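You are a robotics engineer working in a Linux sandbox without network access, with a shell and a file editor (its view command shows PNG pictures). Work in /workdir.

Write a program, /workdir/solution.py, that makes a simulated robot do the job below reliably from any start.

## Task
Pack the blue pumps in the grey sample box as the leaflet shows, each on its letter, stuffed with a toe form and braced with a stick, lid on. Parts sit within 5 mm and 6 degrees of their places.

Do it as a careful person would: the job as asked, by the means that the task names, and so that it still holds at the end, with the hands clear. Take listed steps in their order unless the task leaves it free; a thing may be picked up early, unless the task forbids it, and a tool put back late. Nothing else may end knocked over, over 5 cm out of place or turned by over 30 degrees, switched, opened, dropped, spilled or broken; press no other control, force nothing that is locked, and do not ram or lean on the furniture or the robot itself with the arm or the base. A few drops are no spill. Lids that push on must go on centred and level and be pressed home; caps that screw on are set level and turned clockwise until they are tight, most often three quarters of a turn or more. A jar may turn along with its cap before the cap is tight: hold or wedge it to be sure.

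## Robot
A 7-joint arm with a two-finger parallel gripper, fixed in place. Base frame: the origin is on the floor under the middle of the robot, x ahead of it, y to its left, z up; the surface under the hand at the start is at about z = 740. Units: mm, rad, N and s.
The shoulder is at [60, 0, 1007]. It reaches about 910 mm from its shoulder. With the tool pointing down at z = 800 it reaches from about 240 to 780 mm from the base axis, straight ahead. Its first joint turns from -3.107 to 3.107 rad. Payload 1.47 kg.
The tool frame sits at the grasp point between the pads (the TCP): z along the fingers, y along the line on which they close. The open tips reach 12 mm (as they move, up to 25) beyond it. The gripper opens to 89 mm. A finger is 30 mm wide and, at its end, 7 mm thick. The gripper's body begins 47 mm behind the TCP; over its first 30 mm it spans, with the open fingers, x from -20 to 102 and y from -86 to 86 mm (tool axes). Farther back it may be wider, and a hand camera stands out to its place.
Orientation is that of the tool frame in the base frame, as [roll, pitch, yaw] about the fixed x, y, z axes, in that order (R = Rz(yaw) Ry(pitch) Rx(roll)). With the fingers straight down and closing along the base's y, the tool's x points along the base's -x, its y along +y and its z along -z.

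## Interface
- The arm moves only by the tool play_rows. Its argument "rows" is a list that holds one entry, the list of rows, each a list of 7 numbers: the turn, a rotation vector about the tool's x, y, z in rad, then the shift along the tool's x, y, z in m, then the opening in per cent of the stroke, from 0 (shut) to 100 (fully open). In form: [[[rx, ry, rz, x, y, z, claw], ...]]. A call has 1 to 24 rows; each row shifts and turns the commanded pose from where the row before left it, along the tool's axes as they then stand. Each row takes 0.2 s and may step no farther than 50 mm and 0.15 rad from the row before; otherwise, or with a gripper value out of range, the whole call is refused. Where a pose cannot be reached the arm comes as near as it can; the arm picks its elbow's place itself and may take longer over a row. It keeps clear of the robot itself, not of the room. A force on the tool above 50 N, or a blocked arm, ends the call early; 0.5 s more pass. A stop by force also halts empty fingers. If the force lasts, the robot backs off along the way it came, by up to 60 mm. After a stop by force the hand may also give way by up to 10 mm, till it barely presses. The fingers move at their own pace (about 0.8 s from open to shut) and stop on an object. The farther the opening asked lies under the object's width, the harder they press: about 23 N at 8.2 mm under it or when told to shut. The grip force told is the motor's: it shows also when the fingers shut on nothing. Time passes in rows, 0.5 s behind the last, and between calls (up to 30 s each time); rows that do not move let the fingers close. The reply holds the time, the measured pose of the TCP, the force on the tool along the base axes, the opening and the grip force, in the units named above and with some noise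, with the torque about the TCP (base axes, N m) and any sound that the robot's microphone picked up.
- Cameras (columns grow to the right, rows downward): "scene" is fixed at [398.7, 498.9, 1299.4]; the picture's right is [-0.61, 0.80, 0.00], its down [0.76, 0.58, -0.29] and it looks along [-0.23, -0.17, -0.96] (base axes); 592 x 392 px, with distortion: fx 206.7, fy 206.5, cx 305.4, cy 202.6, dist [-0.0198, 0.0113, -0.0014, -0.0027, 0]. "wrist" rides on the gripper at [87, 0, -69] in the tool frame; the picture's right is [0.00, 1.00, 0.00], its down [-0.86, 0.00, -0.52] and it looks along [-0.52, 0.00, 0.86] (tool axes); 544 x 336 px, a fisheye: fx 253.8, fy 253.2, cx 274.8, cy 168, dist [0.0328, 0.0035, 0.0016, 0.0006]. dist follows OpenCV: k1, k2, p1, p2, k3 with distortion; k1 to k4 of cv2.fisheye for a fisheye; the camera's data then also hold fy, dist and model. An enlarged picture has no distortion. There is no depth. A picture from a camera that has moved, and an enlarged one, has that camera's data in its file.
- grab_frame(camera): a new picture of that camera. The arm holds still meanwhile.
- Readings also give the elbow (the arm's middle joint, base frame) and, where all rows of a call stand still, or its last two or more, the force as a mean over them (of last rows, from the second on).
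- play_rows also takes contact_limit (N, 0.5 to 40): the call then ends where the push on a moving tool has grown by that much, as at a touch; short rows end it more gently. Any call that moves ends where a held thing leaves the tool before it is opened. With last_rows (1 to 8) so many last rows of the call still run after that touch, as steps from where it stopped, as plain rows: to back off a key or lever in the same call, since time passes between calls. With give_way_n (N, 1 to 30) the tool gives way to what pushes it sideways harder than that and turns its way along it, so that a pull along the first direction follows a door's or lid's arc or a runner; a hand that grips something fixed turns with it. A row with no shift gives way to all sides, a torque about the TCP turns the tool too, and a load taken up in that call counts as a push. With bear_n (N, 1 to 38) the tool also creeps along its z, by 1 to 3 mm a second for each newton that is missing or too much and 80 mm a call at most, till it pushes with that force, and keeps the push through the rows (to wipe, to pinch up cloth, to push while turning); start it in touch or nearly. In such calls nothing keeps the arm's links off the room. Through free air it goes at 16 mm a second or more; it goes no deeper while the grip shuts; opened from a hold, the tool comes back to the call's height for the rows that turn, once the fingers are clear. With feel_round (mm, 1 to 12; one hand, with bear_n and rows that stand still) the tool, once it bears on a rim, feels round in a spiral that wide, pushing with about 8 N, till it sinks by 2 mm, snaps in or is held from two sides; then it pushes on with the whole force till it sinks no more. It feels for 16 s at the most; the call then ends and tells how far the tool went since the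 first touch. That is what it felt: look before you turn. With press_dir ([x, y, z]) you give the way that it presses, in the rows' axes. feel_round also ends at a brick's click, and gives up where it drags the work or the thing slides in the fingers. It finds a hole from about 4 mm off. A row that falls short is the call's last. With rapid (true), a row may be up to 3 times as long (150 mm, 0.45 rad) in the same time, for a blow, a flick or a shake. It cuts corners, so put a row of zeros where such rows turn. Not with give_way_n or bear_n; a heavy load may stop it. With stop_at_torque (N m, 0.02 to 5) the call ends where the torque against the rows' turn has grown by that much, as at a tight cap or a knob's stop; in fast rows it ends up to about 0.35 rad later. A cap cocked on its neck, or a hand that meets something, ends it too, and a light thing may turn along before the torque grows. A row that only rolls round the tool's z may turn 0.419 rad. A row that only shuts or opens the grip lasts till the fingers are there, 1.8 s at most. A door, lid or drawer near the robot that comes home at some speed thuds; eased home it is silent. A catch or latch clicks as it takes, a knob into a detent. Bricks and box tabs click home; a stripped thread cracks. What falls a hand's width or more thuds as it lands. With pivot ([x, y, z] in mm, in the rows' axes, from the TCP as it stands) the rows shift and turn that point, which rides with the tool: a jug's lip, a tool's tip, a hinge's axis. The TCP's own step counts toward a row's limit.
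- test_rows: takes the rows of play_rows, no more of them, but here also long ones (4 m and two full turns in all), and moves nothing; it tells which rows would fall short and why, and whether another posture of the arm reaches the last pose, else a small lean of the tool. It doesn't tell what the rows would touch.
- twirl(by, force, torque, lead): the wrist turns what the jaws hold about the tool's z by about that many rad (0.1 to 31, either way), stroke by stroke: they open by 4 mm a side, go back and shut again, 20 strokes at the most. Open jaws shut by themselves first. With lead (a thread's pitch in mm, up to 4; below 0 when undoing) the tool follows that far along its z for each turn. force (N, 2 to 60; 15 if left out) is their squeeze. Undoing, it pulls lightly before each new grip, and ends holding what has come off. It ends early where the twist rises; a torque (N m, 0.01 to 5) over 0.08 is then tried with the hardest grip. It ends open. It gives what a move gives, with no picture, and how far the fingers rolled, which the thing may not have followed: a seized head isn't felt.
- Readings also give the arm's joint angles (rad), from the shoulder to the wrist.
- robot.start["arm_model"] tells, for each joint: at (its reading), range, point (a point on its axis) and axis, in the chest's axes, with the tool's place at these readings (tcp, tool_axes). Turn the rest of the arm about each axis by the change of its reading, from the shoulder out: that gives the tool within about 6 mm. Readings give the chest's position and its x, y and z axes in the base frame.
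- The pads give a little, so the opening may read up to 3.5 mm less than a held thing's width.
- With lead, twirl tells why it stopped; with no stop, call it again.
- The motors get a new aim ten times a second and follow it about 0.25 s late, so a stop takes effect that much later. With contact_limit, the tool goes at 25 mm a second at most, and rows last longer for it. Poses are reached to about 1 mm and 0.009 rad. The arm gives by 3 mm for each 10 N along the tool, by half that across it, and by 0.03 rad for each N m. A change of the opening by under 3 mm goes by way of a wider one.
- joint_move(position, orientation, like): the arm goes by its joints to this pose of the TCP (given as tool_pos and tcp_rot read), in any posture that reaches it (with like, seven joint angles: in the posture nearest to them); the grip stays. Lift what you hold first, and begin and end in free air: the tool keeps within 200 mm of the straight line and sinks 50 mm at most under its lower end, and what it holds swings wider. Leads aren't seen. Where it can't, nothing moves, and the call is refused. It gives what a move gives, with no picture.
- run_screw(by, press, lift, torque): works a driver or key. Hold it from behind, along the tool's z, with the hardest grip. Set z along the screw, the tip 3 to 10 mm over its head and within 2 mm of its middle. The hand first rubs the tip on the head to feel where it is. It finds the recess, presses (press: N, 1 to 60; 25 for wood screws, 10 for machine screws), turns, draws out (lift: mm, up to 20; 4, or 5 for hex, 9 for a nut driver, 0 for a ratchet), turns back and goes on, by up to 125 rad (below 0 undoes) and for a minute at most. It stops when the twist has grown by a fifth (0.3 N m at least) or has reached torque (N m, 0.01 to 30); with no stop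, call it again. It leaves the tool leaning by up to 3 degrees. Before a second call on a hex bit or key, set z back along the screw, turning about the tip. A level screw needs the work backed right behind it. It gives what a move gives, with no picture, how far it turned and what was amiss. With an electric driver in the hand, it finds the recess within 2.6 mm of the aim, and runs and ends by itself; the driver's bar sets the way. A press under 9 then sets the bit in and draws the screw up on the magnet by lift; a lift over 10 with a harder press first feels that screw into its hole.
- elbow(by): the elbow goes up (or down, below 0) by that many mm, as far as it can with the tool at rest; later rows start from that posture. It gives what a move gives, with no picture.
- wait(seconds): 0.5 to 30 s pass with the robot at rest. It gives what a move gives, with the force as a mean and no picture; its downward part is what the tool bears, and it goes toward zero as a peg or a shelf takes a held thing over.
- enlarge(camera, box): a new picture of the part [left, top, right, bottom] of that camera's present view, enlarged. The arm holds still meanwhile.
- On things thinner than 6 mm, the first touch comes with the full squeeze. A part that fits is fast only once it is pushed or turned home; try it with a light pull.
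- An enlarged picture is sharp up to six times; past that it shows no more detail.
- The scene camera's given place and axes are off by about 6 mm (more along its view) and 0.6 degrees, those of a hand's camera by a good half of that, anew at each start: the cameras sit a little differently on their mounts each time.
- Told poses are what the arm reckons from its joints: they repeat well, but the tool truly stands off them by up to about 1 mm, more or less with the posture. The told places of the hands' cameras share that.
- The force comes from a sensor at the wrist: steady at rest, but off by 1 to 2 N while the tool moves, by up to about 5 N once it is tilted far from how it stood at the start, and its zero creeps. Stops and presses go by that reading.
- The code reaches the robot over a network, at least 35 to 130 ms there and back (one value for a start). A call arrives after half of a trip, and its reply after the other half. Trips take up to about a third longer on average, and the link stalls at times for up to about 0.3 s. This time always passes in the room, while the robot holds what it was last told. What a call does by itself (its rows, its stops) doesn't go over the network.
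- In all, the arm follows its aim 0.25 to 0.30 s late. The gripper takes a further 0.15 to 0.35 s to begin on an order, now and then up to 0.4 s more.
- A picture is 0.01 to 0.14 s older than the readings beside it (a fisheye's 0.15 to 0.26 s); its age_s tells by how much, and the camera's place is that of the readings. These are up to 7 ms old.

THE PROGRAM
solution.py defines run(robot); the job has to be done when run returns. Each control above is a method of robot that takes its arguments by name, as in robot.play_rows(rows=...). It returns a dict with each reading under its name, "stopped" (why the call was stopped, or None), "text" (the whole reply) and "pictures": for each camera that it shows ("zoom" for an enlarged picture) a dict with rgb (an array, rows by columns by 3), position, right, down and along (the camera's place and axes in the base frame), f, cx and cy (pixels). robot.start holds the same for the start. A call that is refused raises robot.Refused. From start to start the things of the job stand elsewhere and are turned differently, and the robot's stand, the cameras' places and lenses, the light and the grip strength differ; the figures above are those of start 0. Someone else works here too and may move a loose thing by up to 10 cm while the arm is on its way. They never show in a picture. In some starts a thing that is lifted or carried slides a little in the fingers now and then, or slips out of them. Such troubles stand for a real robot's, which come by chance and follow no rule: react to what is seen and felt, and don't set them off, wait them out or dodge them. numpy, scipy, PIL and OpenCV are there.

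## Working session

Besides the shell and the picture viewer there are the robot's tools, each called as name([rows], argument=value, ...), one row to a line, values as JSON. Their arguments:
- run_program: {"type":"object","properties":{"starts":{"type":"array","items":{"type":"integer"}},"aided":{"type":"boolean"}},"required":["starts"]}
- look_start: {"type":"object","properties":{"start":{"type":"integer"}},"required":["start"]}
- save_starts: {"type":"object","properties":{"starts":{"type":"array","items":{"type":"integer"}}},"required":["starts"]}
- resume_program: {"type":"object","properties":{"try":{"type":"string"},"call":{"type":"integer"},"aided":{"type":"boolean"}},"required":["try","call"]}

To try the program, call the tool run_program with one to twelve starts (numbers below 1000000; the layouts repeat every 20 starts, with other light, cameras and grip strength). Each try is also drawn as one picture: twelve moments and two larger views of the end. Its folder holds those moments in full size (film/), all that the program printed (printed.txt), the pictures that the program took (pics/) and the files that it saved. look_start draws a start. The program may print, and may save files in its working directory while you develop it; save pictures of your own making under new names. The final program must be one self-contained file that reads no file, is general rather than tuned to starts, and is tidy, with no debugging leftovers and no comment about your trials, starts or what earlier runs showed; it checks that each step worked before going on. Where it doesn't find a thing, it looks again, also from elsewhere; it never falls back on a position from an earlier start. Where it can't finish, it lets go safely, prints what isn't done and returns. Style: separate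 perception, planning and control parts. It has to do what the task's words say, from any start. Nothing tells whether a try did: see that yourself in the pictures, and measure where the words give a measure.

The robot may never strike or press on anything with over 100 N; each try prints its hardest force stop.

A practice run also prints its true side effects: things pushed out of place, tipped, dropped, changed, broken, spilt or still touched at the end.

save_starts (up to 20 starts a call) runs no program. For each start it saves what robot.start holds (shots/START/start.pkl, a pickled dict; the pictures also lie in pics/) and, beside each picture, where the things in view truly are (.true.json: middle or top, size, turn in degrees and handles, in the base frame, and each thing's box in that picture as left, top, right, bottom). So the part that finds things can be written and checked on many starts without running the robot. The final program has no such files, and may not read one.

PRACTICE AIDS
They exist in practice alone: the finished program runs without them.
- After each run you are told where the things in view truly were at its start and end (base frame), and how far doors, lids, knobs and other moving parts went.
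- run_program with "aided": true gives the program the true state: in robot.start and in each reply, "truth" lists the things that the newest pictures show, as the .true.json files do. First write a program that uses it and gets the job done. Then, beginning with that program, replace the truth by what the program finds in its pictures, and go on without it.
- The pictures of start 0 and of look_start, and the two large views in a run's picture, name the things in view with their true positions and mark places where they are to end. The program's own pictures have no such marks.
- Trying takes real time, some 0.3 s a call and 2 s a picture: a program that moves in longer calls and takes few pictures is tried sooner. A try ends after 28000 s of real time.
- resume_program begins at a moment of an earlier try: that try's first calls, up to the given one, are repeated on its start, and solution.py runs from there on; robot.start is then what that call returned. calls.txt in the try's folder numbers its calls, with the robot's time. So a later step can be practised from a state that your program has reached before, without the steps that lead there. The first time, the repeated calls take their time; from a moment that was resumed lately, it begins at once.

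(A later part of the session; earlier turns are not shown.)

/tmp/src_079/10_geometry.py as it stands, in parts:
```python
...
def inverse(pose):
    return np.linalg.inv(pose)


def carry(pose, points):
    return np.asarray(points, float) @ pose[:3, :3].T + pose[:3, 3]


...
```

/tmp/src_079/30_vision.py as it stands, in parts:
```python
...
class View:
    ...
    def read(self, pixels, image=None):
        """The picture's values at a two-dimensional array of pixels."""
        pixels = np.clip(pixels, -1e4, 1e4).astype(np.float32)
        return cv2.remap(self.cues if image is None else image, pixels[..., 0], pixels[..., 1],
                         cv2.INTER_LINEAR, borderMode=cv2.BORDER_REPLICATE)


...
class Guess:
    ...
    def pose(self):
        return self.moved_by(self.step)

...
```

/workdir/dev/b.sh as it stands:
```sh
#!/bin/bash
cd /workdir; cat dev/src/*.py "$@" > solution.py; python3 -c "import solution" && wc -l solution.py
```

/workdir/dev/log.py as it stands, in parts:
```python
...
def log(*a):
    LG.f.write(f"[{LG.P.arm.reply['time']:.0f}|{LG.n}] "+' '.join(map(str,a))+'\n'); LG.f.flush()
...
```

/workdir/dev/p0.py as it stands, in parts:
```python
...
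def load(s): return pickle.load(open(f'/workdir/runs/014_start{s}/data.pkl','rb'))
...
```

run_program(starts=[268,269,270,271,272,273,274,275,276,277,278,279])

```text
start 268: the program ran to its end; ended at 768 s after 362 calls; force stops 0; side effects: none; picture: runs/081_start268/film.png
truly, at the start (base frame, mm): sample box middle [343.0, 404.0, 787.0], turned -40.0 degrees; sample box lid middle [108.0, 581.0, 756.0], turned 44.0 degrees; box divider middle [254.0, 263.0, 775.0], turned -43.0 degrees; left blue pump middle [558.0, 107.0, 781.0], turned -134.0 degrees; pulp toe form middle [545.0, 266.0, 755.0], turned -146.0 degrees; shoe stick middle [675.0, 263.0, 759.0], turned -149.0 degrees; right blue pump middle [490.0, 46.0, 781.0], turned -135.0 degrees; pulp toe form middle [639.0, 159.0, 755.0], turned -136.0 degrees; shoe stick middle [711.0, 285.0, 759.0], turned -149.0 degrees; drying sachet middle [697.0, 124.0, 748.0], turned -39.0 degrees; heel tip carton middle [331.0, 729.0, 752.0], turned -160.0 degrees; stick rest middle [692.0, 274.0, 750.0], turned -59.0 degrees; leaflet middle [510.0, 510.0, 963.0], turned -45.0 degrees; flannel middle [742.0, -97.0, 757.0], its own corners [[656.0, -161.0, 742.0], [757.0, -135.0, 742.0], [834.0, -45.0, 741.0], [714.0, -35.0, 741.0]], 23% lying open
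truly, at the end (base frame, mm): sample box lid middle [340.0, 406.0, 820.0], turned -40.0 degrees; leaflet middle [510.0, 510.0, 963.0], turned -45.0 degrees; stick rest middle [693.0, 274.0, 750.0], turned -59.0 degrees
truly, parts that move: pink shoebox right inner wall turns from 90 (shut) to 0 (open) degrees: 0 at the start, 0 to 0 on the way, 0 at the end; pink shoebox right wall top turns from 90 (shut) to 0 (open) degrees: 0 at the start, 0 to 0 on the way, 0 at the end; pink shoebox right outer wall turns from 90 (shut) to 0 (open) degrees: -0 at the start, -0 to -0 on the way, -0 at the end
Once more: stopped in row 2: the held thing left the tool; the commanded pose is now the measured one.
Once more: stopped in row 6: the held thing left the tool; the commanded pose is now the measured one.

start 269: the program ran to its end; ended at 717 s after 339 calls; force stops 0; side effects: none; picture: runs/081_start269/film.png
truly, at the start (base frame, mm): sample box middle [531.0, 119.0, 787.0], turned -89.0 degrees; sample box lid middle [496.0, 435.0, 756.0], turned 3.0 degrees; box divider middle [372.0, 77.0, 775.0], turned -91.0 degrees; left blue pump middle [475.0, -209.0, 781.0], turned -179.0 degrees; pulp toe form middle [566.0, -125.0, 755.0], turned 169.0 degrees; shoe stick middle [685.0, -194.0, 759.0], turned -169.0 degrees; right blue pump middle [369.0, -205.0, 781.0], turned -177.0 degrees; pulp toe form middle [560.0, -234.0, 755.0], turned 179.0 degrees; shoe stick middle [726.0, -186.0, 759.0], turned -169.0 degrees; drying sachet middle [579.0, -306.0, 748.0], turned -91.0 degrees; heel tip carton middle [735.0, 399.0, 752.0], turned 150.0 degrees; leaflet middle [722.0, 100.0, 963.0], turned -90.0 degrees
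truly, at the end (base frame, mm): sample box middle [532.0, 120.0, 787.0], turned -89.0 degrees; sample box lid middle [532.0, 121.0, 820.0], turned -89.0 degrees; leaflet middle [722.0, 100.0, 963.0], turned -90.0 degrees; stick rest middle [706.0, -190.0, 750.0], turned -79.0 degrees
truly, parts that move: pink shoebox right inner wall turns from 90 (shut) to 0 (open) degrees: 0 at the start, 0 to 0 on the way, 0 at the end
Once more: the toe form is not under the hand.
Once more: the toe form is not where it was.
Once more: the lid is not under the hand.

start 270: the program ran to its end; ended at 732 s after 333 calls; force stops 0; side effects: none; picture: runs/081_start270/film.png
truly, at the start (base frame, mm): sample box middle [361.0, 354.0, 787.0], turned -46.0 degrees; sample box lid middle [152.0, 554.0, 756.0], turned 49.0 degrees; box divider middle [268.0, 236.0, 775.0], turned -44.0 degrees; left blue pump middle [553.0, 109.0, 781.0], turned -135.0 degrees; pulp toe form middle [561.0, 221.0, 755.0], turned -127.0 degrees; shoe stick middle [640.0, 240.0, 759.0], turned -140.0 degrees; right blue pump middle [481.0, 52.0, 781.0], turned -134.0 degrees; pulp toe form middle [632.0, 145.0, 755.0], turned -135.0 degrees; shoe stick middle [673.0, 267.0, 759.0], turned -140.0 degrees; drying sachet middle [747.0, 150.0, 748.0], turned -30.0 degrees; heel tip carton middle [299.0, 707.0, 752.0], turned -166.0 degrees
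truly, at the end (base frame, mm): sample box middle [363.0, 353.0, 787.0], turned -46.0 degrees; sample box lid middle [361.0, 354.0, 820.0], turned -46.0 degrees; leaflet middle [510.0, 510.0, 963.0], turned -45.0 degrees; stick rest middle [656.0, 253.0, 750.0], turned -50.0 degrees
truly, parts that move: pink shoebox right inner wall turns from 90 (shut) to 0 (open) degrees: 0 at the start, 0 to 0 on the way, 0 at the end; pink shoebox right wall top turns from 90 (shut) to 0 (open) degrees: 0 at the start, 0 to 0 on the way, 0 at the end
Once more: the divider does not go in.

start 271: the program ran to its end; ended at 760 s after 353 calls; force stops 0; side effects: none; picture: runs/081_start271/film.png
truly, at the start (base frame, mm): sample box middle [414.0, 93.0, 787.0], turned -97.0 degrees; sample box lid middle [402.0, 425.0, 756.0], turned -8.0 degrees; box divider middle [250.0, 100.0, 775.0], turned -88.0 degrees; left blue pump middle [368.0, -214.0, 781.0], turned -180.0 degrees; pulp toe form middle [530.0, -140.0, 755.0], turned 175.0 degrees; shoe stick middle [612.0, -207.0, 759.0], turned -174.0 degrees; right blue pump middle [263.0, -227.0, 781.0], turned 179.0 degrees; pulp toe form middle [452.0, -176.0, 755.0], turned -165.0 degrees; shoe stick middle [654.0, -202.0, 759.0], turned -174.0 degrees; drying sachet middle [531.0, -266.0, 748.0], turned -125.0 degrees; leaflet middle [622.0, 100.0, 963.0], turned -90.0 degrees
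truly, at the end (base frame, mm): sample box middle [414.0, 94.0, 787.0], turned -97.0 degrees; sample box lid middle [415.0, 95.0, 820.0], turned -97.0 degrees; leaflet middle [625.0, 94.0, 963.0], turned -91.0 degrees; stick rest middle [633.0, -205.0, 750.0], turned -84.0 degrees
truly, parts that move: pink shoebox right inner wall turns from 90 (shut) to 0 (open) degrees: 0 at the start, 0 to 0 on the way, 0 at the end
Once more: the toe form does not go in.

start 272: the program ran to its end; ended at 702 s after 328 calls; force stops 0; side effects: none; picture: runs/081_start272/film.png
truly, at the start (base frame, mm): sample box middle [370.0, 357.0, 787.0], turned -41.0 degrees; sample box lid middle [126.0, 592.0, 756.0], turned 48.0 degrees; box divider middle [247.0, 264.0, 775.0], turned -46.0 degrees; left blue pump middle [553.0, 109.0, 781.0], turned -135.0 degrees; pulp toe form middle [572.0, 232.0, 755.0], turned -134.0 degrees; shoe stick middle [716.0, 201.0, 759.0], turned -128.0 degrees; right blue pump middle [478.0, 37.0, 781.0], turned -134.0 degrees; pulp toe form middle [632.0, 156.0, 755.0], turned -143.0 degrees; shoe stick middle [742.0, 235.0, 759.0], turned -128.0 degrees; drying sachet middle [694.0, 99.0, 748.0], turned -46.0 degrees; heel tip carton middle [332.0, 695.0, 752.0], turned -147.0 degrees; leaflet middle [510.0, 510.0, 963.0], turned -45.0 degrees
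truly, at the end (base frame, mm): sample box middle [369.0, 358.0, 787.0], turned -41.0 degrees; sample box lid middle [368.0, 359.0, 820.0], turned -41.0 degrees; leaflet middle [510.0, 510.0, 963.0], turned -45.0 degrees; stick rest middle [729.0, 217.0, 750.0], turned -38.0 degrees
truly, parts that move: pink shoebox right inner wall turns from 90 (shut) to 0 (open) degrees: 0 at the start, 0 to 0 on the way, 0 at the end; pink shoebox right wall top turns from 90 (shut) to 0 (open) degrees: 0 at the start, 0 to 0 on the way, 0 at the end

start 273: the program ran to its end; ended at 723 s after 335 calls; force stops 0; side effects: none; picture: runs/081_start273/film.png
truly, at the start (base frame, mm): sample box middle [364.0, 359.0, 787.0], turned -49.0 degrees; sample box lid middle [120.0, 587.0, 756.0], turned 37.0 degrees; box divider middle [208.0, 290.0, 775.0], turned -43.0 degrees; left blue pump middle [553.0, 109.0, 781.0], turned -135.0 degrees; pulp toe form middle [559.0, 227.0, 755.0], turned -135.0 degrees; shoe stick middle [641.0, 233.0, 759.0], turned -137.0 degrees; right blue pump middle [469.0, 29.0, 781.0], turned -134.0 degrees; pulp toe form middle [635.0, 147.0, 755.0], turned -136.0 degrees; shoe stick middle [672.0, 262.0, 759.0], turned -137.0 degrees; drying sachet middle [695.0, 94.0, 748.0], turned -52.0 degrees; heel tip carton middle [321.0, 718.0, 752.0], turned -126.0 degrees; leaflet middle [510.0, 510.0, 963.0], turned -45.0 degrees
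truly, at the end (base frame, mm): sample box lid middle [362.0, 361.0, 820.0], turned -49.0 degrees; leaflet middle [510.0, 510.0, 963.0], turned -45.0 degrees; stick rest middle [656.0, 247.0, 750.0], turned -47.0 degrees
truly, parts that move: pink shoebox right inner wall turns from 90 (shut) to 0 (open) degrees: 0 at the start, 0 to 0 on the way, 0 at the end; pink shoebox right wall top turns from 90 (shut) to 0 (open) degrees: 0 at the start, 0 to 0 on the way, 0 at the end
Once more: the carton is not under the hand.
Once more: the carton is not where it was.
Once more: the lid is not under the hand.

start 274: the program ran to its end; ended at 678 s after 325 calls; force stops 0; side effects: none; picture: runs/081_start274/film.png
truly, at the start (base frame, mm): sample box middle [348.0, 372.0, 787.0], turned -44.0 degrees; sample box lid middle [129.0, 587.0, 756.0], turned 47.0 degrees; box divider middle [247.0, 273.0, 775.0], turned -45.0 degrees; left blue pump middle [553.0, 109.0, 781.0], turned -135.0 degrees; pulp toe form middle [542.0, 247.0, 755.0], turned -123.0 degrees; shoe stick middle [679.0, 234.0, 759.0], turned -144.0 degrees; right blue pump middle [475.0, 43.0, 781.0], turned -135.0 degrees; pulp toe form middle [612.0, 173.0, 755.0], turned -140.0 degrees; shoe stick middle [713.0, 258.0, 759.0], turned -144.0 degrees; drying sachet middle [682.0, 114.0, 748.0], turned -47.0 degrees; heel tip carton middle [287.0, 743.0, 752.0], turned -118.0 degrees
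truly, at the end (base frame, mm): sample box middle [348.0, 373.0, 787.0], turned -44.0 degrees; sample box lid middle [347.0, 374.0, 820.0], turned -44.0 degrees; leaflet middle [510.0, 510.0, 963.0], turned -45.0 degrees; stick rest middle [696.0, 246.0, 750.0], turned -54.0 degrees
truly, parts that move: pink shoebox right inner wall turns from 90 (shut) to 0 (open) degrees: 0 at the start, 0 to 0 on the way, 0 at the end; pink shoebox right wall top turns from 90 (shut) to 0 (open) degrees: 0 at the start, 0 to 0 on the way, 0 at the end; pink shoebox right outer wall turns from 90 (shut) to 0 (open) degrees: -0 at the start, -0 to -0 on the way, -0 at the end

start 275: the program ran to its end; ended at 688 s after 317 calls; force stops 0; side effects: none; picture: runs/081_start275/film.png
truly, at the start (base frame, mm): sample box middle [364.0, 357.0, 787.0], turned -44.0 degrees; sample box lid middle [146.0, 537.0, 756.0], turned 44.0 degrees; box divider middle [257.0, 251.0, 775.0], turned -48.0 degrees; left blue pump middle [550.0, 111.0, 781.0], turned -135.0 degrees; pulp toe form middle [560.0, 251.0, 755.0], turned -147.0 degrees; shoe stick middle [665.0, 263.0, 759.0], turned -142.0 degrees; right blue pump middle [473.0, 41.0, 781.0], turned -132.0 degrees; pulp toe form middle [638.0, 147.0, 755.0], turned -131.0 degrees; shoe stick middle [698.0, 289.0, 759.0], turned -142.0 degrees; drying sachet middle [713.0, 116.0, 748.0], turned -27.0 degrees; heel tip carton middle [297.0, 696.0, 752.0], turned -123.0 degrees; leaflet middle [510.0, 510.0, 963.0], turned -45.0 degrees
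truly, at the end (base frame, mm): sample box middle [364.0, 358.0, 787.0], turned -44.0 degrees; sample box lid middle [364.0, 359.0, 820.0], turned -44.0 degrees; leaflet middle [510.0, 510.0, 963.0], turned -45.0 degrees; stick rest middle [682.0, 276.0, 750.0], turned -52.0 degrees
truly, parts that move: pink shoebox right inner wall turns from 90 (shut) to 0 (open) degrees: 0 at the start, 0 to 0 on the way, 0 at the end; pink shoebox right wall top turns from 90 (shut) to 0 (open) degrees: 0 at the start, 0 to 0 on the way, 0 at the end

start 276: the program ran to its end; ended at 706 s after 345 calls; force stops 0; side effects: none; picture: runs/081_start276/film.png
truly, at the start (base frame, mm): sample box middle [505.0, 15.0, 787.0], turned -90.0 degrees; sample box lid middle [486.0, 314.0, 756.0], turned -6.0 degrees; box divider middle [361.0, 6.0, 775.0], turned -89.0 degrees; left blue pump middle [468.0, -314.0, 781.0], turned -180.0 degrees; pulp toe form middle [575.0, -245.0, 755.0], turned -170.0 degrees; shoe stick middle [666.0, -283.0, 759.0], turned 161.0 degrees; right blue pump middle [379.0, -314.0, 781.0], turned -180.0 degrees; pulp toe form middle [562.0, -329.0, 755.0], turned -180.0 degrees; shoe stick middle [706.0, -297.0, 759.0], turned 161.0 degrees; drying sachet middle [550.0, -403.0, 748.0], turned -69.0 degrees; heel tip carton middle [744.0, 319.0, 752.0], turned 160.0 degrees; leaflet middle [722.0, 0.0, 963.0], turned -90.0 degrees
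truly, at the end (base frame, mm): sample box middle [505.0, 17.0, 787.0], turned -90.0 degrees; sample box lid middle [505.0, 19.0, 820.0], turned -90.0 degrees; leaflet middle [722.0, 0.0, 963.0], turned -90.0 degrees; stick rest middle [685.0, -290.0, 750.0], turned -109.0 degrees
truly, parts that move: pink shoebox right inner wall turns from 90 (shut) to 0 (open) degrees: 0 at the start, 0 to 0 on the way, 0 at the end; pink shoebox right wall top turns from 90 (shut) to 0 (open) degrees: 0 at the start, 0 to 0 on the way, 0 at the end; pink shoebox right outer wall turns from 90 (shut) to 0 (open) degrees: -0 at the start, -0 to -0 on the way, -0 at the end
Once more: the divider does not sit well in the fingers.
Once more: stopped in row 14: the held thing left the tool; the commanded pose is now the measured one.

start 277: the program ran to its end; ended at 700 s after 319 calls; force stops 0; side effects: none; picture: runs/081_start277/film.png
truly, at the start (base frame, mm): sample box middle [373.0, 374.0, 787.0], turned -41.0 degrees; sample box lid middle [105.0, 599.0, 756.0], turned 47.0 degrees; box divider middle [275.0, 239.0, 775.0], turned -45.0 degrees; left blue pump middle [569.0, 106.0, 781.0], turned -135.0 degrees; pulp toe form middle [559.0, 252.0, 755.0], turned -148.0 degrees; shoe stick middle [684.0, 254.0, 759.0], turned -133.0 degrees; right blue pump middle [473.0, 50.0, 781.0], turned -134.0 degrees; pulp toe form middle [634.0, 197.0, 755.0], turned -118.0 degrees; shoe stick middle [713.0, 284.0, 759.0], turned -133.0 degrees; drying sachet middle [703.0, 125.0, 748.0], turned -53.0 degrees; heel tip carton middle [280.0, 738.0, 752.0], turned -107.0 degrees; leaflet middle [510.0, 510.0, 963.0], turned -45.0 degrees
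truly, at the end (base frame, mm): sample box middle [370.0, 378.0, 787.0], turned -42.0 degrees; sample box lid middle [368.0, 378.0, 820.0], turned -42.0 degrees; leaflet middle [510.0, 510.0, 963.0], turned -45.0 degrees; stick rest middle [698.0, 269.0, 750.0], turned -43.0 degrees
truly, parts that move: pink shoebox right inner wall turns from 90 (shut) to 0 (open) degrees: 0 at the start, 0 to 0 on the way, 0 at the end; pink shoebox right wall top turns from 90 (shut) to 0 (open) degrees: 0 at the start, 0 to 0 on the way, 0 at the end

start 278: the program ran to its end; ended at 866 s after 409 calls; force stops 0; side effects: none; picture: runs/081_start278/film.png
truly, at the start (base frame, mm): sample box middle [363.0, 376.0, 787.0], turned -43.0 degrees; sample box lid middle [117.0, 581.0, 756.0], turned 48.0 degrees; box divider middle [235.0, 272.0, 775.0], turned -39.0 degrees; left blue pump middle [553.0, 109.0, 781.0], turned -135.0 degrees; pulp toe form middle [547.0, 248.0, 755.0], turned -132.0 degrees; shoe stick middle [681.0, 215.0, 759.0], turned -127.0 degrees; right blue pump middle [468.0, 38.0, 781.0], turned -137.0 degrees; pulp toe form middle [601.0, 188.0, 755.0], turned -134.0 degrees; shoe stick middle [706.0, 249.0, 759.0], turned -127.0 degrees; drying sachet middle [691.0, 94.0, 748.0], turned -61.0 degrees; heel tip carton middle [329.0, 699.0, 752.0], turned -109.0 degrees; leaflet middle [510.0, 510.0, 963.0], turned -45.0 degrees; stick rest middle [693.0, 232.0, 750.0], turned -37.0 degrees
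truly, at the end (base frame, mm): sample box middle [362.0, 377.0, 787.0], turned -43.0 degrees; sample box lid middle [361.0, 376.0, 820.0], turned -44.0 degrees; leaflet middle [510.0, 510.0, 963.0], turned -45.0 degrees; stick rest middle [693.0, 232.0, 750.0], turned -37.0 degrees
truly, parts that move: pink shoebox right inner wall turns from 90 (shut) to 0 (open) degrees: 0 at the start, 0 to 0 on the way, 0 at the end; pink shoebox right wall top turns from 90 (shut) to 0 (open) degrees: 0 at the start, 0 to 0 on the way, 0 at the end
Once more: stopped in row 6: the held thing left the tool; the commanded pose is now the measured one.
Once more: the left pump does not sit well in the fingers.
Once more: the right pump does not sit well in the fingers.
Once more: the lid does not go in.

start 279: the program ran to its end; ended at 682 s after 321 calls; force stops 0; side effects: none; picture: runs/081_start279/film.png
truly, at the start (base frame, mm): sample box middle [523.0, -2.0, 787.0], turned -94.0 degrees; sample box lid middle [495.0, 344.0, 756.0], turned -1.0 degrees; box divider middle [355.0, -35.0, 775.0], turned -90.0 degrees; left blue pump middle [473.0, -320.0, 781.0], turned 178.0 degrees; pulp toe form middle [561.0, -253.0, 755.0], turned 178.0 degrees; shoe stick middle [625.0, -357.0, 759.0], turned 179.0 degrees; right blue pump middle [360.0, -305.0, 781.0], turned -179.0 degrees; pulp toe form middle [558.0, -356.0, 755.0], turned -176.0 degrees; shoe stick middle [667.0, -358.0, 759.0], turned 179.0 degrees; drying sachet middle [556.0, -425.0, 748.0], turned -90.0 degrees; heel tip carton middle [710.0, 298.0, 752.0], turned -154.0 degrees; leaflet middle [722.0, 0.0, 963.0], turned -90.0 degrees
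truly, at the end (base frame, mm): sample box middle [523.0, -2.0, 787.0], turned -94.0 degrees; sample box lid middle [521.0, 0.0, 820.0], turned -94.0 degrees; leaflet middle [722.0, 0.0, 963.0], turned -90.0 degrees; stick rest middle [645.0, -357.0, 750.0], turned -91.0 degrees
truly, parts that move: pink shoebox right inner wall turns from 90 (shut) to 0 (open) degrees: 0 at the start, 0 to 0 on the way, 0 at the end; pink shoebox right wall top turns from 90 (shut) to 0 (open) degrees: 0 at the start, 0 to 0 on the way, 0 at the end; pink shoebox right outer wall turns from 90 (shut) to 0 (open) degrees: -0 at the start, -0 to -0 on the way, -0 at the end
```

```bash
cd /workdir; export OMP_NUM_THREADS=1 OPENBLAS_NUM_THREADS=1; python3 dev/chk.py 081
```

```text
081_start268 divi 1.7/0 pump 1.4/0 pump 0.3/0 form 2.3/1 form 1.3/0 stic 0.6/1 stic 1.2/1 cart 0.8/3 sach 1.4/1
     Once more: stopped in row 2: the held thing left the tool; the command
     Once more: stopped in row 6: the held thing left the tool; the command
081_start269 divi 1.8/0 pump 0.8/1 pump 0.6/0 form 2.1/1 form 0.9/1 stic 0.8/0 stic 1.1/0 cart 1.2/3 sach 1.9/1
     Once more: the toe form is not under the hand.
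     Once more: the toe form is not where it was.
     Once more: the lid is not under the hand.
081_start270 divi 1.7/1 pump 1.3/1 pump 3.2/1 form 1.6/1 form 1.1/1 stic 2.0/0 stic 1.1/1 cart 1.4/3 sach 0.2/1
     Once more: the divider does not go in.
081_start271 divi 1.5/1 pump 1.2/1 pump 0.6/0 form 0.7/0 form 0.8/2 stic 1.7/0 stic 1.1/1 cart 0.9/2 sach 1.9/1
     Once more: the toe form does not go in.
081_start272 divi 2.8/2 pump 1.8/1 pump 1.4/1 form 1.3/1 form 0.8/1 stic 0.9/0 stic 0.8/1 cart 1.0/1 sach 1.6/1
081_start273 divi 0.6/1 pump 1.1/0 pump 1.3/1 form 0.8/0 form 1.5/2 stic 0.8/0 stic 1.7/0 cart 1.6/2 sach 2.4/1
     Once more: the carton is not under the hand.
     Once more: the carton is not where it was.
     Once more: the lid is not under the hand.
081_start274 divi 1.5/0 pump 1.9/1 pump 1.3/1 form 1.1/1 form 1.4/2 stic 1.0/1 stic 1.4/1 cart 1.9/2 sach 0.7/1
081_start275 divi 2.2/2 pump 1.7/1 pump 0.4/1 form 1.8/1 form 0.4/2 stic 0.7/0 stic 1.5/1 cart 0.8/2 sach 2.0/1
081_start276 divi 0.9/2 pump 0.7/1 pump 0.7/1 form 0.9/1 form 0.4/0 stic 0.8/0 stic 2.4/0 cart 1.8/2 sach 1.8/1
     Once more: the divider does not sit well in the fingers.
     Once more: stopped in row 14: the held thing left the tool; the comman
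081_start277 divi 1.3/2 pump 1.0/1 pump 2.0/1 form 1.4/1 form 1.3/2 stic 1.5/1 stic 2.7/1 cart 1.8/3 sach 1.8/1
081_start278 divi 1.7/2 pump 0.5/1 pump 0.8/0 form 0.5/1 form 0.2/1 stic 0.7/0 stic 0.8/1 cart 1.2/2 sach 2.5/1
     Once more: stopped in row 6: the held thing left the tool; the command
     Once more: the left pump does not sit well in the fingers.
     Once more: the right pump does not sit well in the fingers.
     Once more: the lid does not go in.
081_start279 divi 1.0/1 pump 1.8/1 pump 0.3/1 form 0.5/1 form 1.3/1 stic 1.4/1 stic 0.6/1 cart 2.0/2 sach 2.6/1
```

View /workdir/dev/v/chk.png

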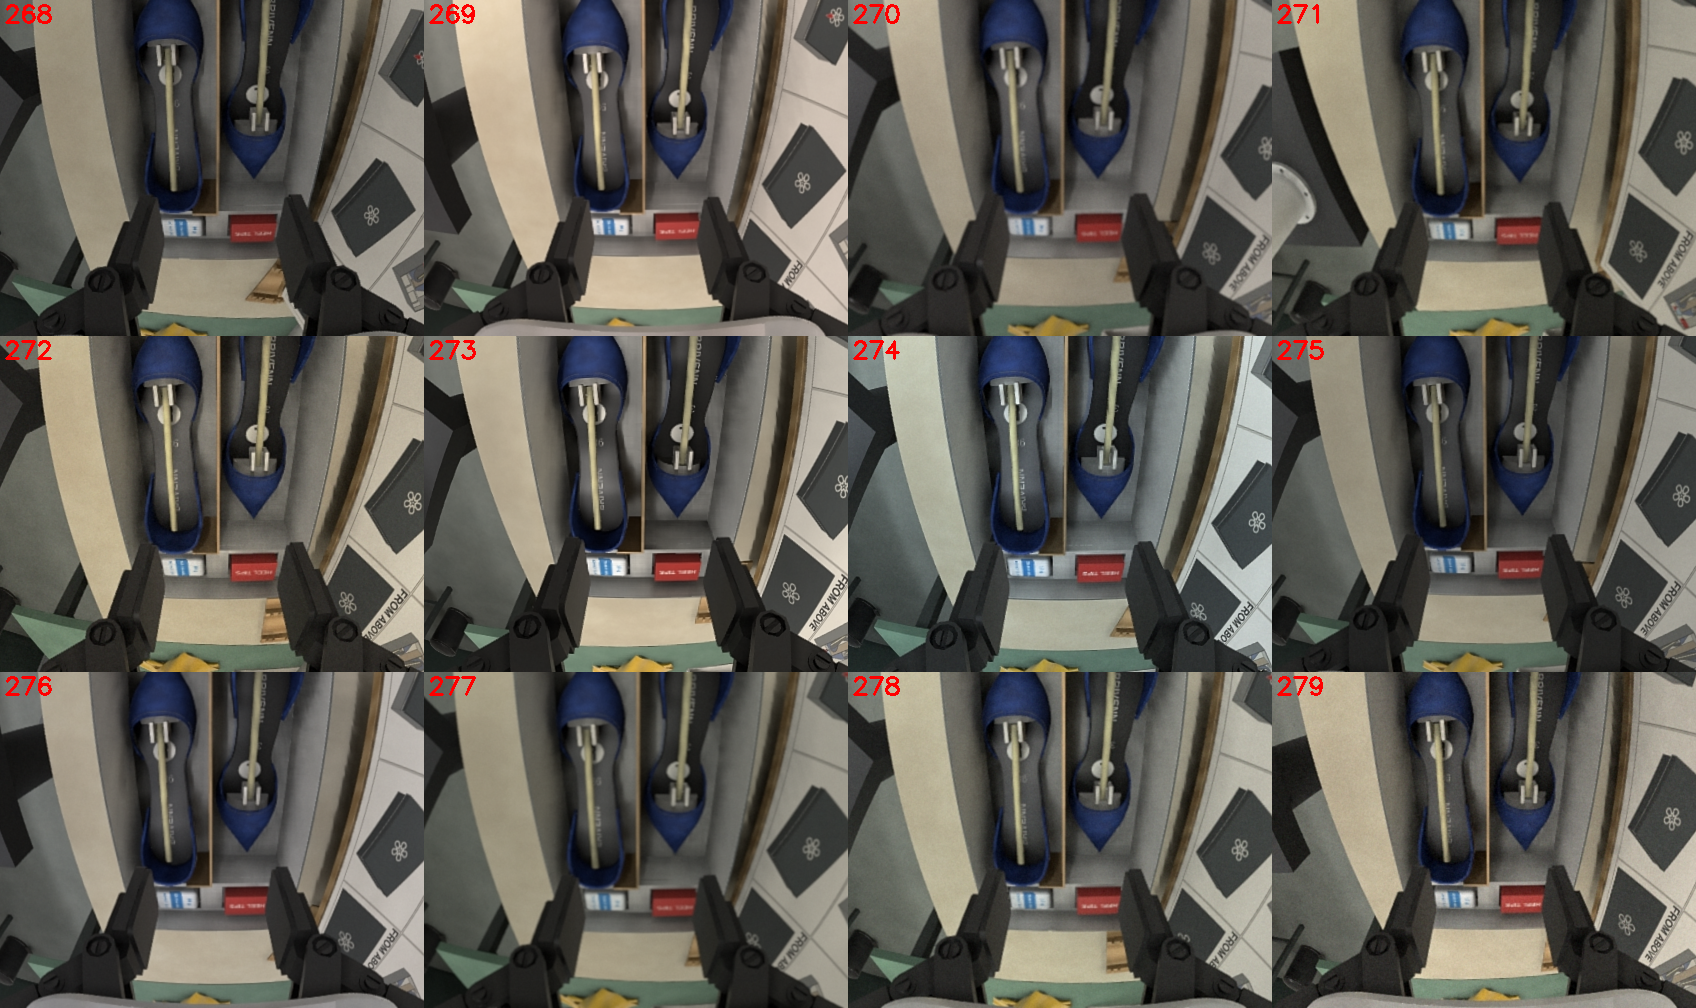

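```bash
cd /workdir; rm -rf /tmp/src_081; cp -r dev/src /tmp/src_081; ls runs/081_start271/ runs/081_start271/film; grep -n -i -E "force|stop" runs/081_start271/calls.txt | head -5; cat runs/081_start271/printed.txt
```

```text
runs/081_start271/:
calls.txt
film
film.png
pics
printed.txt
solution.py

runs/081_start271/film:
00_0s.png
01_38s.png
02_73s.png
03_98s.png
04_127s.png
05_181s.png
06_226s.png
07_328s.png
08_409s.png
09_509s.png
10_700s.png
11_760s.png
Once more: the toe form does not go in.
```

View /workdir/runs/081_start271/film.png

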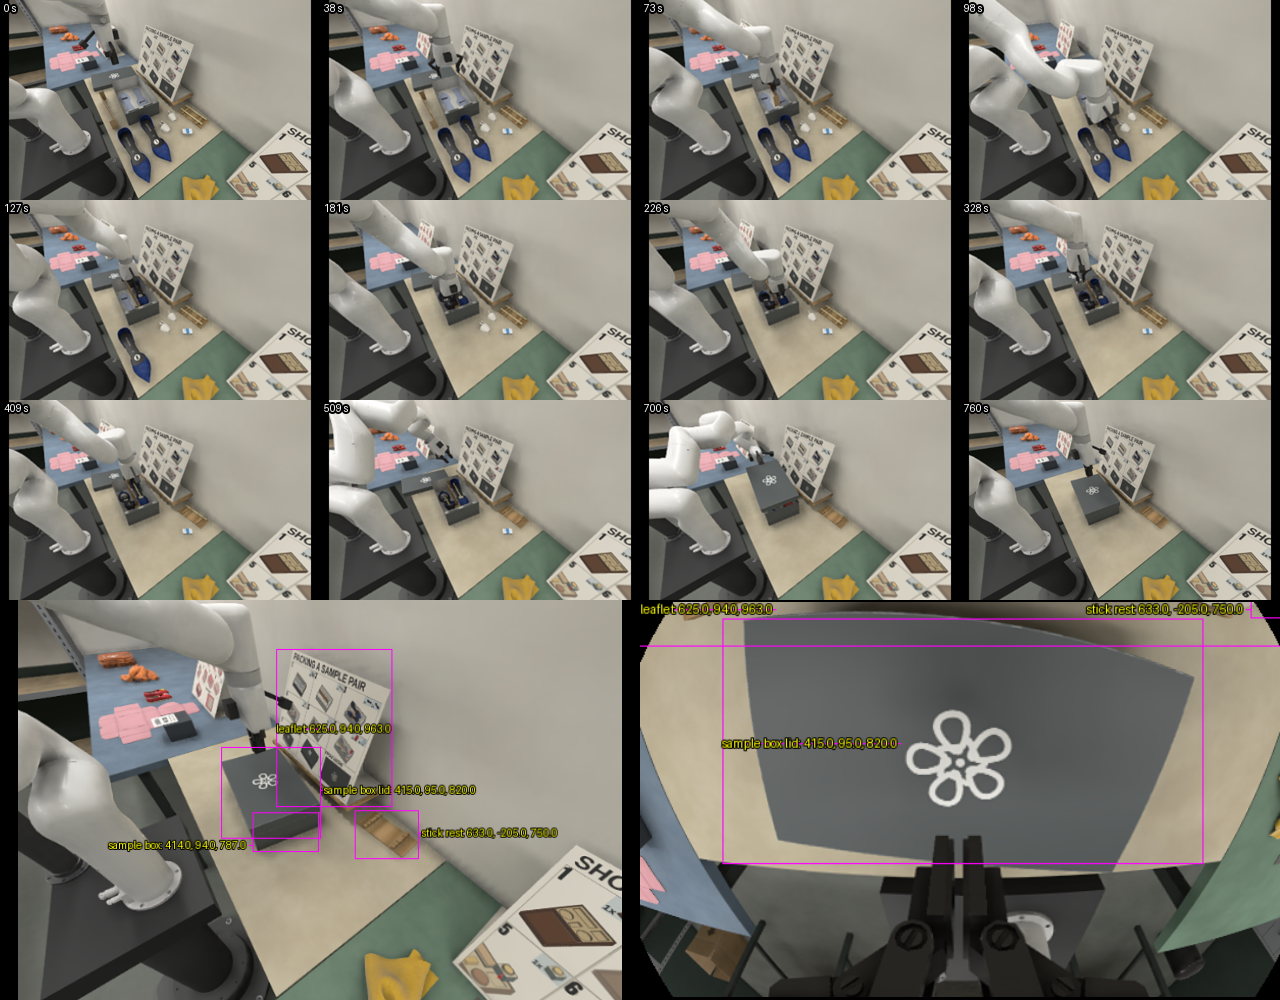

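```bash
cd /workdir; grep -H "MOVED leaflet" runs/0[5-8]*/log.txt | grep -vE "830|604" | cut -c1-120 | tail -20; ls -d runs/*start*{11,31,51,71,91} | tr '\n' ' '
```

```text
runs/051_start144/log.txt:[561|267]   MOVED leaflet [ 570. -605.  -90.] tilt 0
runs/053_start164/log.txt:[543|252]   MOVED leaflet [ 570. -605.  -90.] tilt 0
runs/055_start184/log.txt:[550|256]   MOVED leaflet [ 570. -605.  -90.] tilt 0
runs/066_start204/log.txt:[584|263]   MOVED leaflet [ 570. -605.  -90.] tilt 0
runs/073_start224/log.txt:[627|284]   MOVED leaflet [ 570. -605.  -90.] tilt 0
runs/080_start264/log.txt:[542|252]   MOVED leaflet [ 570. -605.  -90.] tilt 0
runs/014_start31 runs/026_start51 runs/027_start71 runs/030_start71 runs/036_start91 runs/042_start111 runs/050_start131 runs/051_start131 runs/052_start151 runs/054_start171 runs/062_start191 runs/063_start191 runs/064_start191 runs/065_start191 runs/066_start211 runs/073_start231 runs/075_start251 runs/081_start271 
```

```bash
cd /workdir; python3 - <<'E'
import cv2,numpy as np,glob
fs=sorted(glob.glob('runs/081_start271/film/*.png')); a=[cv2.imread(f,0).astype(np.float32) for f in fs]
print(a[0].shape); h,w=a[0].shape
x0,x1,y0,y1=int(.53*w),int(.61*w),int(.17*h),int(.36*h)
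for f,b in zip(fs,a):
    s,r=cv2.phaseCorrelate(a[0][y0:y1,x0:x1].copy(),b[y0:y1,x0:x1].copy()); print(f[-12:],np.round(s,2),round(r,2))
c=[cv2.imread(fs[i])[:int(.7*h),int(.1*w):int(.75*w)] for i in (8,9,10)]
cv2.imwrite('dev/v/t.png',cv2.resize(np.hstack(c),None,fx=1.3*592/w,fy=1.3*592/w))
E
awk '$2>440 && $2<600' runs/081_start271/calls.txt | awk '{printf "%s:%s:%s ",$1,$2,substr($4,1,4)}'
```

```text
(400, 640)
lm/00_0s.png [0. 0.] 1.0
m/01_38s.png [ 0.03 -0.02] 1.09
m/02_73s.png [ 0.05 -0.02] 1.09
m/03_98s.png [ 0.04 -0.02] 1.09
/04_127s.png [ 0.04 -0.01] 1.09
/05_181s.png [ 0.05 -0.02] 1.09
/06_226s.png [ 0.04 -0.02] 1.09
/07_328s.png [ 0.05 -0.03] 1.1
/08_409s.png [ 0.05 -0.02] 1.09
/09_509s.png [ 0.02 -0.02] 1.1
/10_700s.png [0.98 0.16] 0.84
/11_760s.png [1.56 0.37] 0.97
204:440.2:play 205:443.6:play 206:446.7:play 207:449.9:play 208:451.8:play 209:451.8:grab 210:456.5:play 211:460.2:play 212:460.2:grab 213:463.4:play 214:464.6:play 215:466.6:play 216:469.7:play 217:469.8:grab 218:475.0:play 219:478.4:play 220:479.4:play 221:479.4:grab 222:482.5:play 223:482.5:grab 224:484.6:play 225:486.0:play 226:490.6:play 227:492.2:play 228:494.8:play 229:496.9:play 230:497.8:play 231:497.9:grab 232:504.9:play 233:508.8:play 234:513.3:play 235:513.3:grab 236:517.6:play 237:517.7:grab 238:520.1:play 239:522.3:play 240:525.8:play 241:527.1:play 242:529.1:play 243:533.0:play 244:536.7:play 245:537.7:play 246:537.8:grab 247:539.3:play 248:544.6:play 249:545.6:play 250:545.6:grab 251:550.7:play 252:550.8:grab 253:553.0:play 254:555.2:play 255:556.6:play 256:562.6:play 257:562.7:grab 258:566.5:play 259:569.9:play 260:573.5:play 261:576.9:play 262:578.7:play 263:578.8:grab 264:582.0:play 265:582.1:grab 266:585.3:play 267:586.7:play 268:588.7:play 269:590.1:play 270:590.2:grab 271:591.6:play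 272:594.1:play 273:597.3:play 274:597.4:grab 
```

View /workdir/dev/v/t.png

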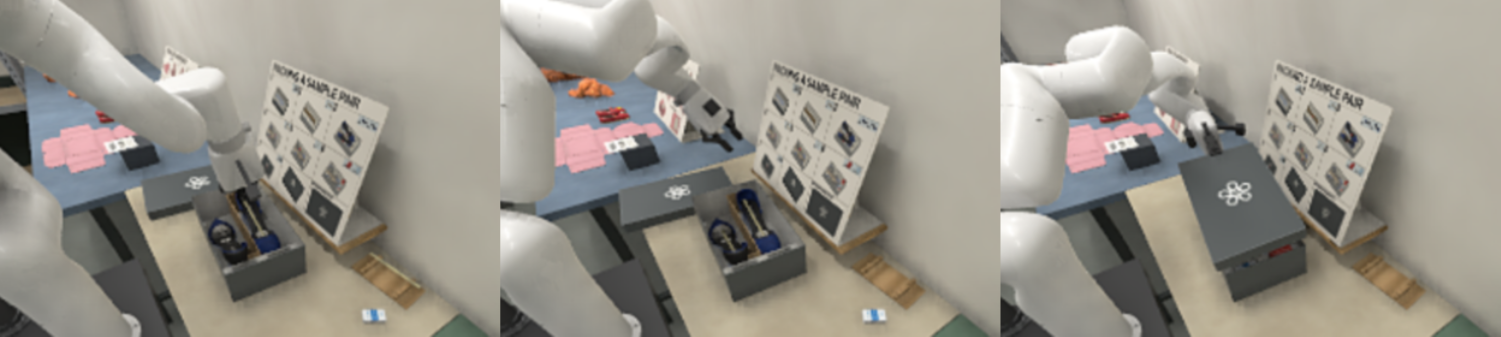

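```bash
cd /workdir; ls runs/081_start271/pics | grep png | tr '\n' ' ' | tail -c 700; echo; python3 - <<'E'
import json,glob,numpy as np
for f in sorted(glob.glob('runs/081_start271/pics/*_wrist.json'))[-32:]:
    d=json.load(open(f)); print(f[-14:-11],np.round(d['position']),np.round(d['along'],2))
E
```

```text
150_wrist.png 160_wrist.png 165_wrist.png 167_wrist.png 173_wrist.png 179_wrist.png 182_wrist.png 187_wrist.png 193_wrist.png 195_wrist.png 202_wrist.png 203_wrist.png 207_wrist.png 209_wrist.png 221_wrist.png 224_wrist.png 230_wrist.png 235_wrist.png 237_wrist.png 248_wrist.png 252_wrist.png 257_wrist.png 261_wrist.png 264_wrist.png 272_wrist.png 277_wrist.png 279_wrist.png 289_wrist.png 293_wrist.png 295_wrist.png 300_wrist.png 307_wrist.png 309_wrist.png 314_wrist.png 319_wrist.png 321_wrist.png 326_wrist.png 330_wrist.png 332_wrist.png 338_wrist.png 343_wrist.png 346_wrist.png 350_wrist.png 359_wrist.png 362_wrist.png 368_wrist.png 373_wrist.png 375_wrist.png 384_wrist.png 395_wrist.png 
237 [ 606. -318.  865.] [ 0.37  0.56 -0.74]
248 [ 396.  213. 1018.] [-0.22 -0.62 -0.75]
252 [396. 212. 867.] [-0.23 -0.61 -0.76]
257 [402. 208. 936.] [-0.23 -0.61 -0.76]
261 [456. 493. 946.] [-0.32 -0.41 -0.86]
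264 [455. 493. 903.] [-0.31 -0.4  -0.86]
272 [ 325.  404. 1121.] [ 0.  0. -1.]
277 [576. 505. 900.] [ 0.49 -0.76 -0.44]
279 [574. 504. 824.] [ 0.51 -0.75 -0.43]
289 [ 449.  426. 1120.] [ 0. -0. -1.]
293 [516. 430. 940.] [ 0.5   0.13 -0.85]
295 [541. 405. 877.] [ 0.5   0.13 -0.86]
300 [515. 430. 957.] [ 0.5   0.14 -0.85]
307 [451.  40. 960.] [-0.05 -0.5  -0.87]
309 [452.  41. 918.] [-0.06 -0.5  -0.86]
314 [452.  41. 944.] [-0.06 -0.5  -0.86]
319 [ 582. -193.  941.] [-0.29 -0.42 -0.86]
321 [ 582. -195.  874.] [-0.29 -0.42 -0.86]
326 [ 582. -194.  952.] [-0.3  -0.42 -0.86]
330 [368.  54. 952.] [-0.07 -0.53 -0.85]
332 [368.  51. 909.] [-0.07 -0.51 -0.85]
338 [369.  53. 942.] [-0.07 -0.53 -0.85]
343 [ 406.    6. 1025.] [ 0.06  0.51 -0.86]
346 [ 426.  178. 1025.] [-0.06 -0.51 -0.86]
350 [ 333.  406. 1121.] [ 0. -0. -1.]
359 [ 60. 532. 929.] [ 0.78 -0.63  0.  ]
362 [ 61. 531. 754.] [ 0.78 -0.63 -0.  ]
368 [105. 527. 920.] [ 0.78 -0.63 -0.  ]
373 [529. 310. 946.] [-0.63 -0.76 -0.18]
375 [528. 309. 940.] [-0.63 -0.76 -0.19]
384 [ 415.   94. 1140.] [-0. -0. -1.]
395 [ 414.   94. 1140.] [-0.  0. -1.]
```

```bash
cd /workdir; python3 - <<'E'
import cv2,numpy as np
ns=(272,277,279,289,293,350,368,373,375)
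a=[cv2.putText(cv2.imread(f'runs/081_start271/pics/{n}_wrist.png'),str(n),(5,25),0,.8,(0,0,255),2) for n in ns]
cv2.imwrite('dev/v/t.png',np.vstack([np.hstack(a[i:i+3]) for i in (0,3,6)]))
E
```

```text
(no output)
```

View /workdir/dev/v/t.png

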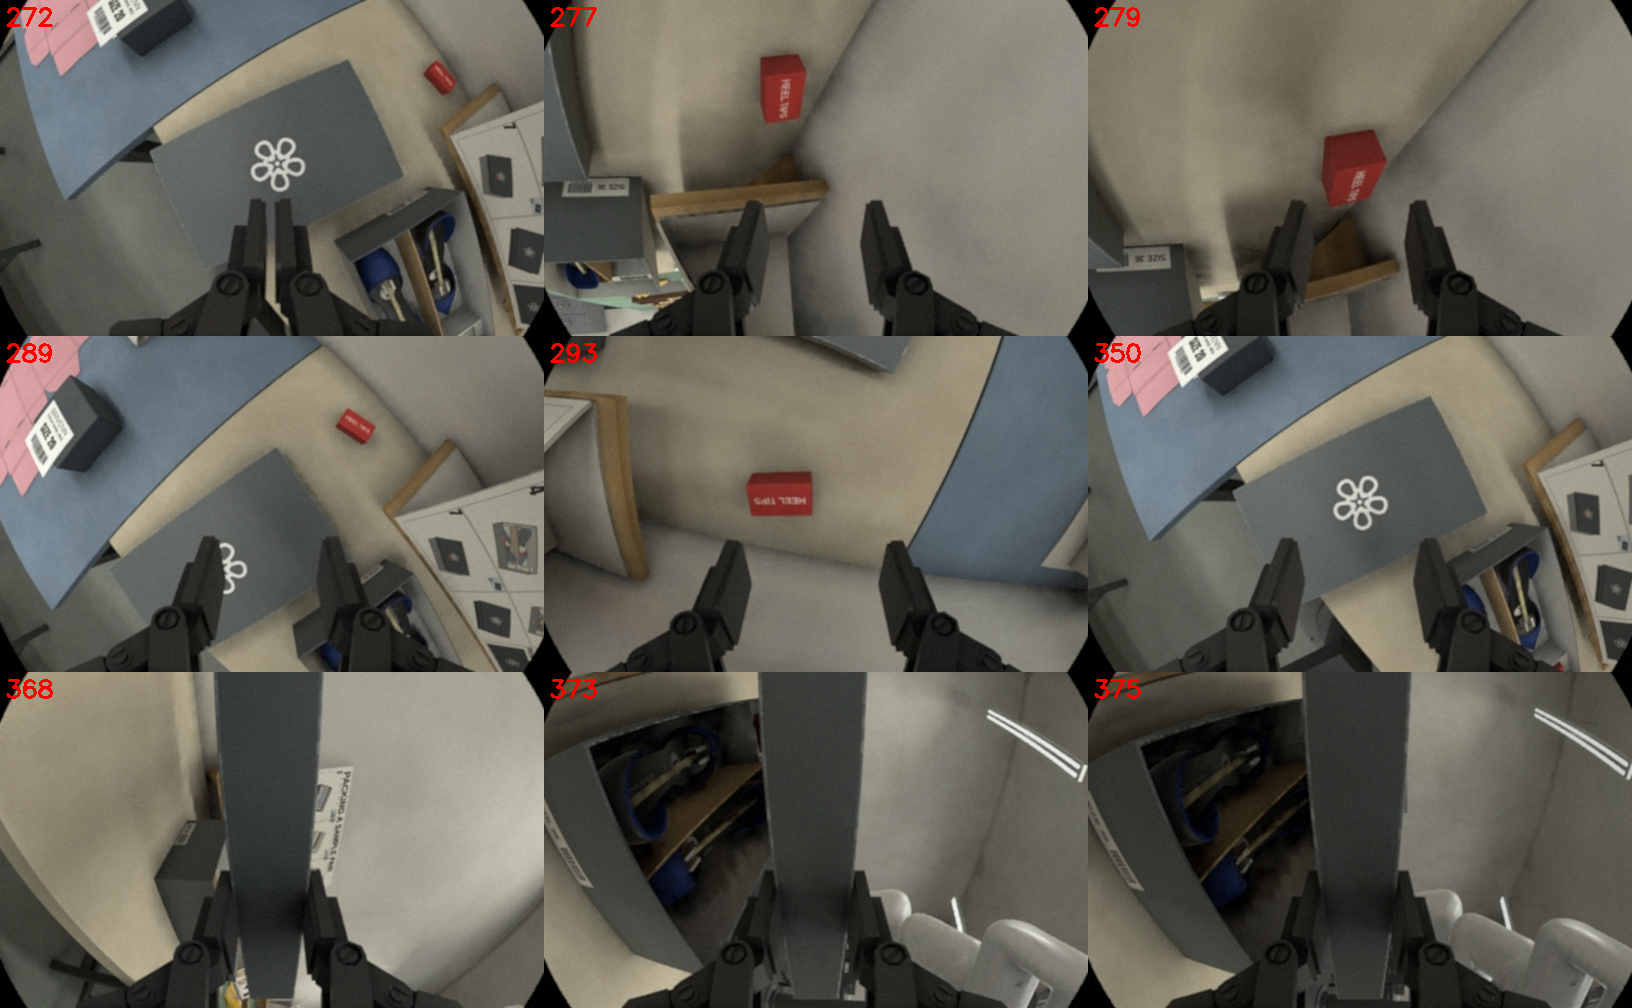

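```bash
cd /workdir; cat dev/log.py | cut -c1-220 | head -70
```

```text
# ---- dev logging (monkeypatch)
exec(open('/workdir/dev/aid.py').read())
import pickle,traceback,time as _t
class LG: f=None; P=None; T=None; D=[]; depth=0; n=0
def log(*a):
    LG.f.write(f"[{LG.P.arm.reply['time']:.0f}|{LG.n}] "+' '.join(map(str,a))+'\n'); LG.f.flush()
def terr(part,pose=None):
    pose=part.pose if pose is None else pose
    c=[q for q in LG.T.parts if q.name==part.name and q.pose is not None]
    if not c or pose is None: return '-'
    q=min(c,key=lambda q:gap(q.pose,pose)[0]); e=min((inverse(q.pose@s)@pose for s in part.symmetries),key=lambda e:abs(heading(e)))
    return f"({e[0,3]:.1f},{e[1,3]:.1f},{e[2,3]:.1f},{np.degrees(heading(e)):.1f}|t{np.degrees(tilt(pose)):.0f}/{q.truth.get('tilt')})"
_note=Arm._note
NAMES={'divider':'box divider','left pump':'left blue pump','right pump':'right blue pump','toe form':'pulp toe form','stick':'shoe stick','carton':'heel tip carton','sachet':'drying sachet','lid':'sample box lid'}
LG.rel=None; LG.W={}
def watch(arm,T):
    k=LG.P.kit; held=None
    if k.load:
        c=carry(arm.pose@k.hold,k.load.shape.middle); C=[t for t in T if t['name']==NAMES[k.load.name]]
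        if C:
            held=min(C,key=lambda t:np.linalg.norm(c-t['centre'])); rel=carry(inverse(arm.pose),held['centre'])
            if LG.rel is not None and np.linalg.norm(rel-LG.rel)>2.5: log('  SLIDE',k.load.name,rel-LG.rel,'at',carry(inverse(k.station.pose),held['centre']).round(),'tilt',held.get('tilt'))
            LG.rel=rel
    else: LG.rel=None
    for t in T:
        if t is held or sum(u['name']==t['name'] for u in T)>1 or t['name'] in('pulp toe form','shoe stick'): LG.W.pop(t['name'],0); continue
        o=LG.W.get(t['name']); c=np.array(t['centre'],float); LG.W[t['name']]=c
        if o is not None and np.linalg.norm(c-o)>8: log('  MOVED',t['name'],c-o,'tilt',t.get('tilt'))
def note(s,r):
    _note(s,r); LG.n+=1
    if LG.P and 'truth' in r: watch(s,r['truth'])
    if s.stopped and LG.P: log('  STOP',s.stopped[11:58],'F',s.force,'w',s.opening)
def picture(s):
    r=LG.r=s.robot.grab_frame(camera='wrist'); LG.n+=1
    if 'truth' in r:
        for p in LG.T.parts[1:]:
            if sum(t['name']==getattr(p,'truth',{}).get('name') for t in r['truth'])==2: p.pose=None
        take_truth(LG.T,r['truth'])
    return r['pictures']['wrist']
Arm._note=note; Arm.picture=picture
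_fo=Arm.follow
def fo(s,poses,step=48.0,**o):
    r=_fo(s,poses,step,**o); d,a=gap(s.pose,poses[-1])
    if r and (d>2.5 or a>.02) and 'bear_n' not in o: log(f'  short {d:.1f} {a:.3f} q',np.degrees(s.joints).round().astype(int))
    return r
Arm.follow=fo
_so=Arm.set_opening
def so(s,o):
    _so(s,o)
    if o<=0 or o==27: log('  shut',s.opening,s.reply['grip_force'])
Arm.set_opening=so
_look=Packer.look
def look(s):
    v=_look(s); k=s.kit
    LG.D.append(dict(pic=LG.r['pictures']['wrist'],tool=s.arm.pose.copy(),opening=s.arm.opening,truth=LG.r.get('truth'),n=LG.n,poses=[p.pose for p in k.parts],hosts=[k.parts.index(p.host) if p.host else None for p in k.p
    return v
Packer.look=look
_fit=fit
def fit(views,guess,others):
    g=_fit(views,guess,others); LG.G.append(g); return g
LG.G=[]
def wrap_eye(name):
    f=getattr(Eye,name)
    def g(s,*a,**k):
        LG.G=[]; h=s.kit.hold; x=''; r=f(s,*a,**k); p=s.kit.load if name=='refit_load' else s.kit.lid if name=='find_lid_on_box' else a[0]
        b=max(LG.G,key=lambda g:g.merit)
        if name=='refit_load': x=f'dh {(s.kit.hold[:3,3]-h[:3,3])} {np.degrees(rotation_vector(s.kit.hold@inverse(h)))}'
        if name=='still_there': x='fit'+terr(p,b.pose)
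        if name=='locate' and len(p.stances)>1: x=str((p.shape.high-p.shape.low).round())
        if len(LG.D)>6 or not r: log(f'  #{len(LG.D)-1}',name[:5],p.name,'OK' if r else 'FAIL',f'm{b.merit:.2f} n{b.seen:.0f} c{b.colour:.2f}',terr(p),x)
```

```bash
cd /workdir; python3 - <<'E'
s=open('dev/log.py').read()
a="        if o is not None and np.linalg.norm(c-o)>8: log("
s=s.replace(a,"        if o is not None and t['name']=='leaflet' and 1.2<np.linalg.norm(c-o)<300: log('  KNOCK leaflet',c-o,'tool',carry(inverse(k.station.pose),arm.pose[:3,3]).round(),'q',np.degrees(arm.joints).round())\n"+a)
s=s.replace("    for t in T:\n        if t is held","    T=[t for t in T if t['name']!='leaflet' or abs(t['centre'][2]-963)<40]\n    for t in T:\n        if t is held")
open('dev/log.py','w').write(s)
E
dev/b.sh dev/log.py
```

```text
2588 solution.py
```

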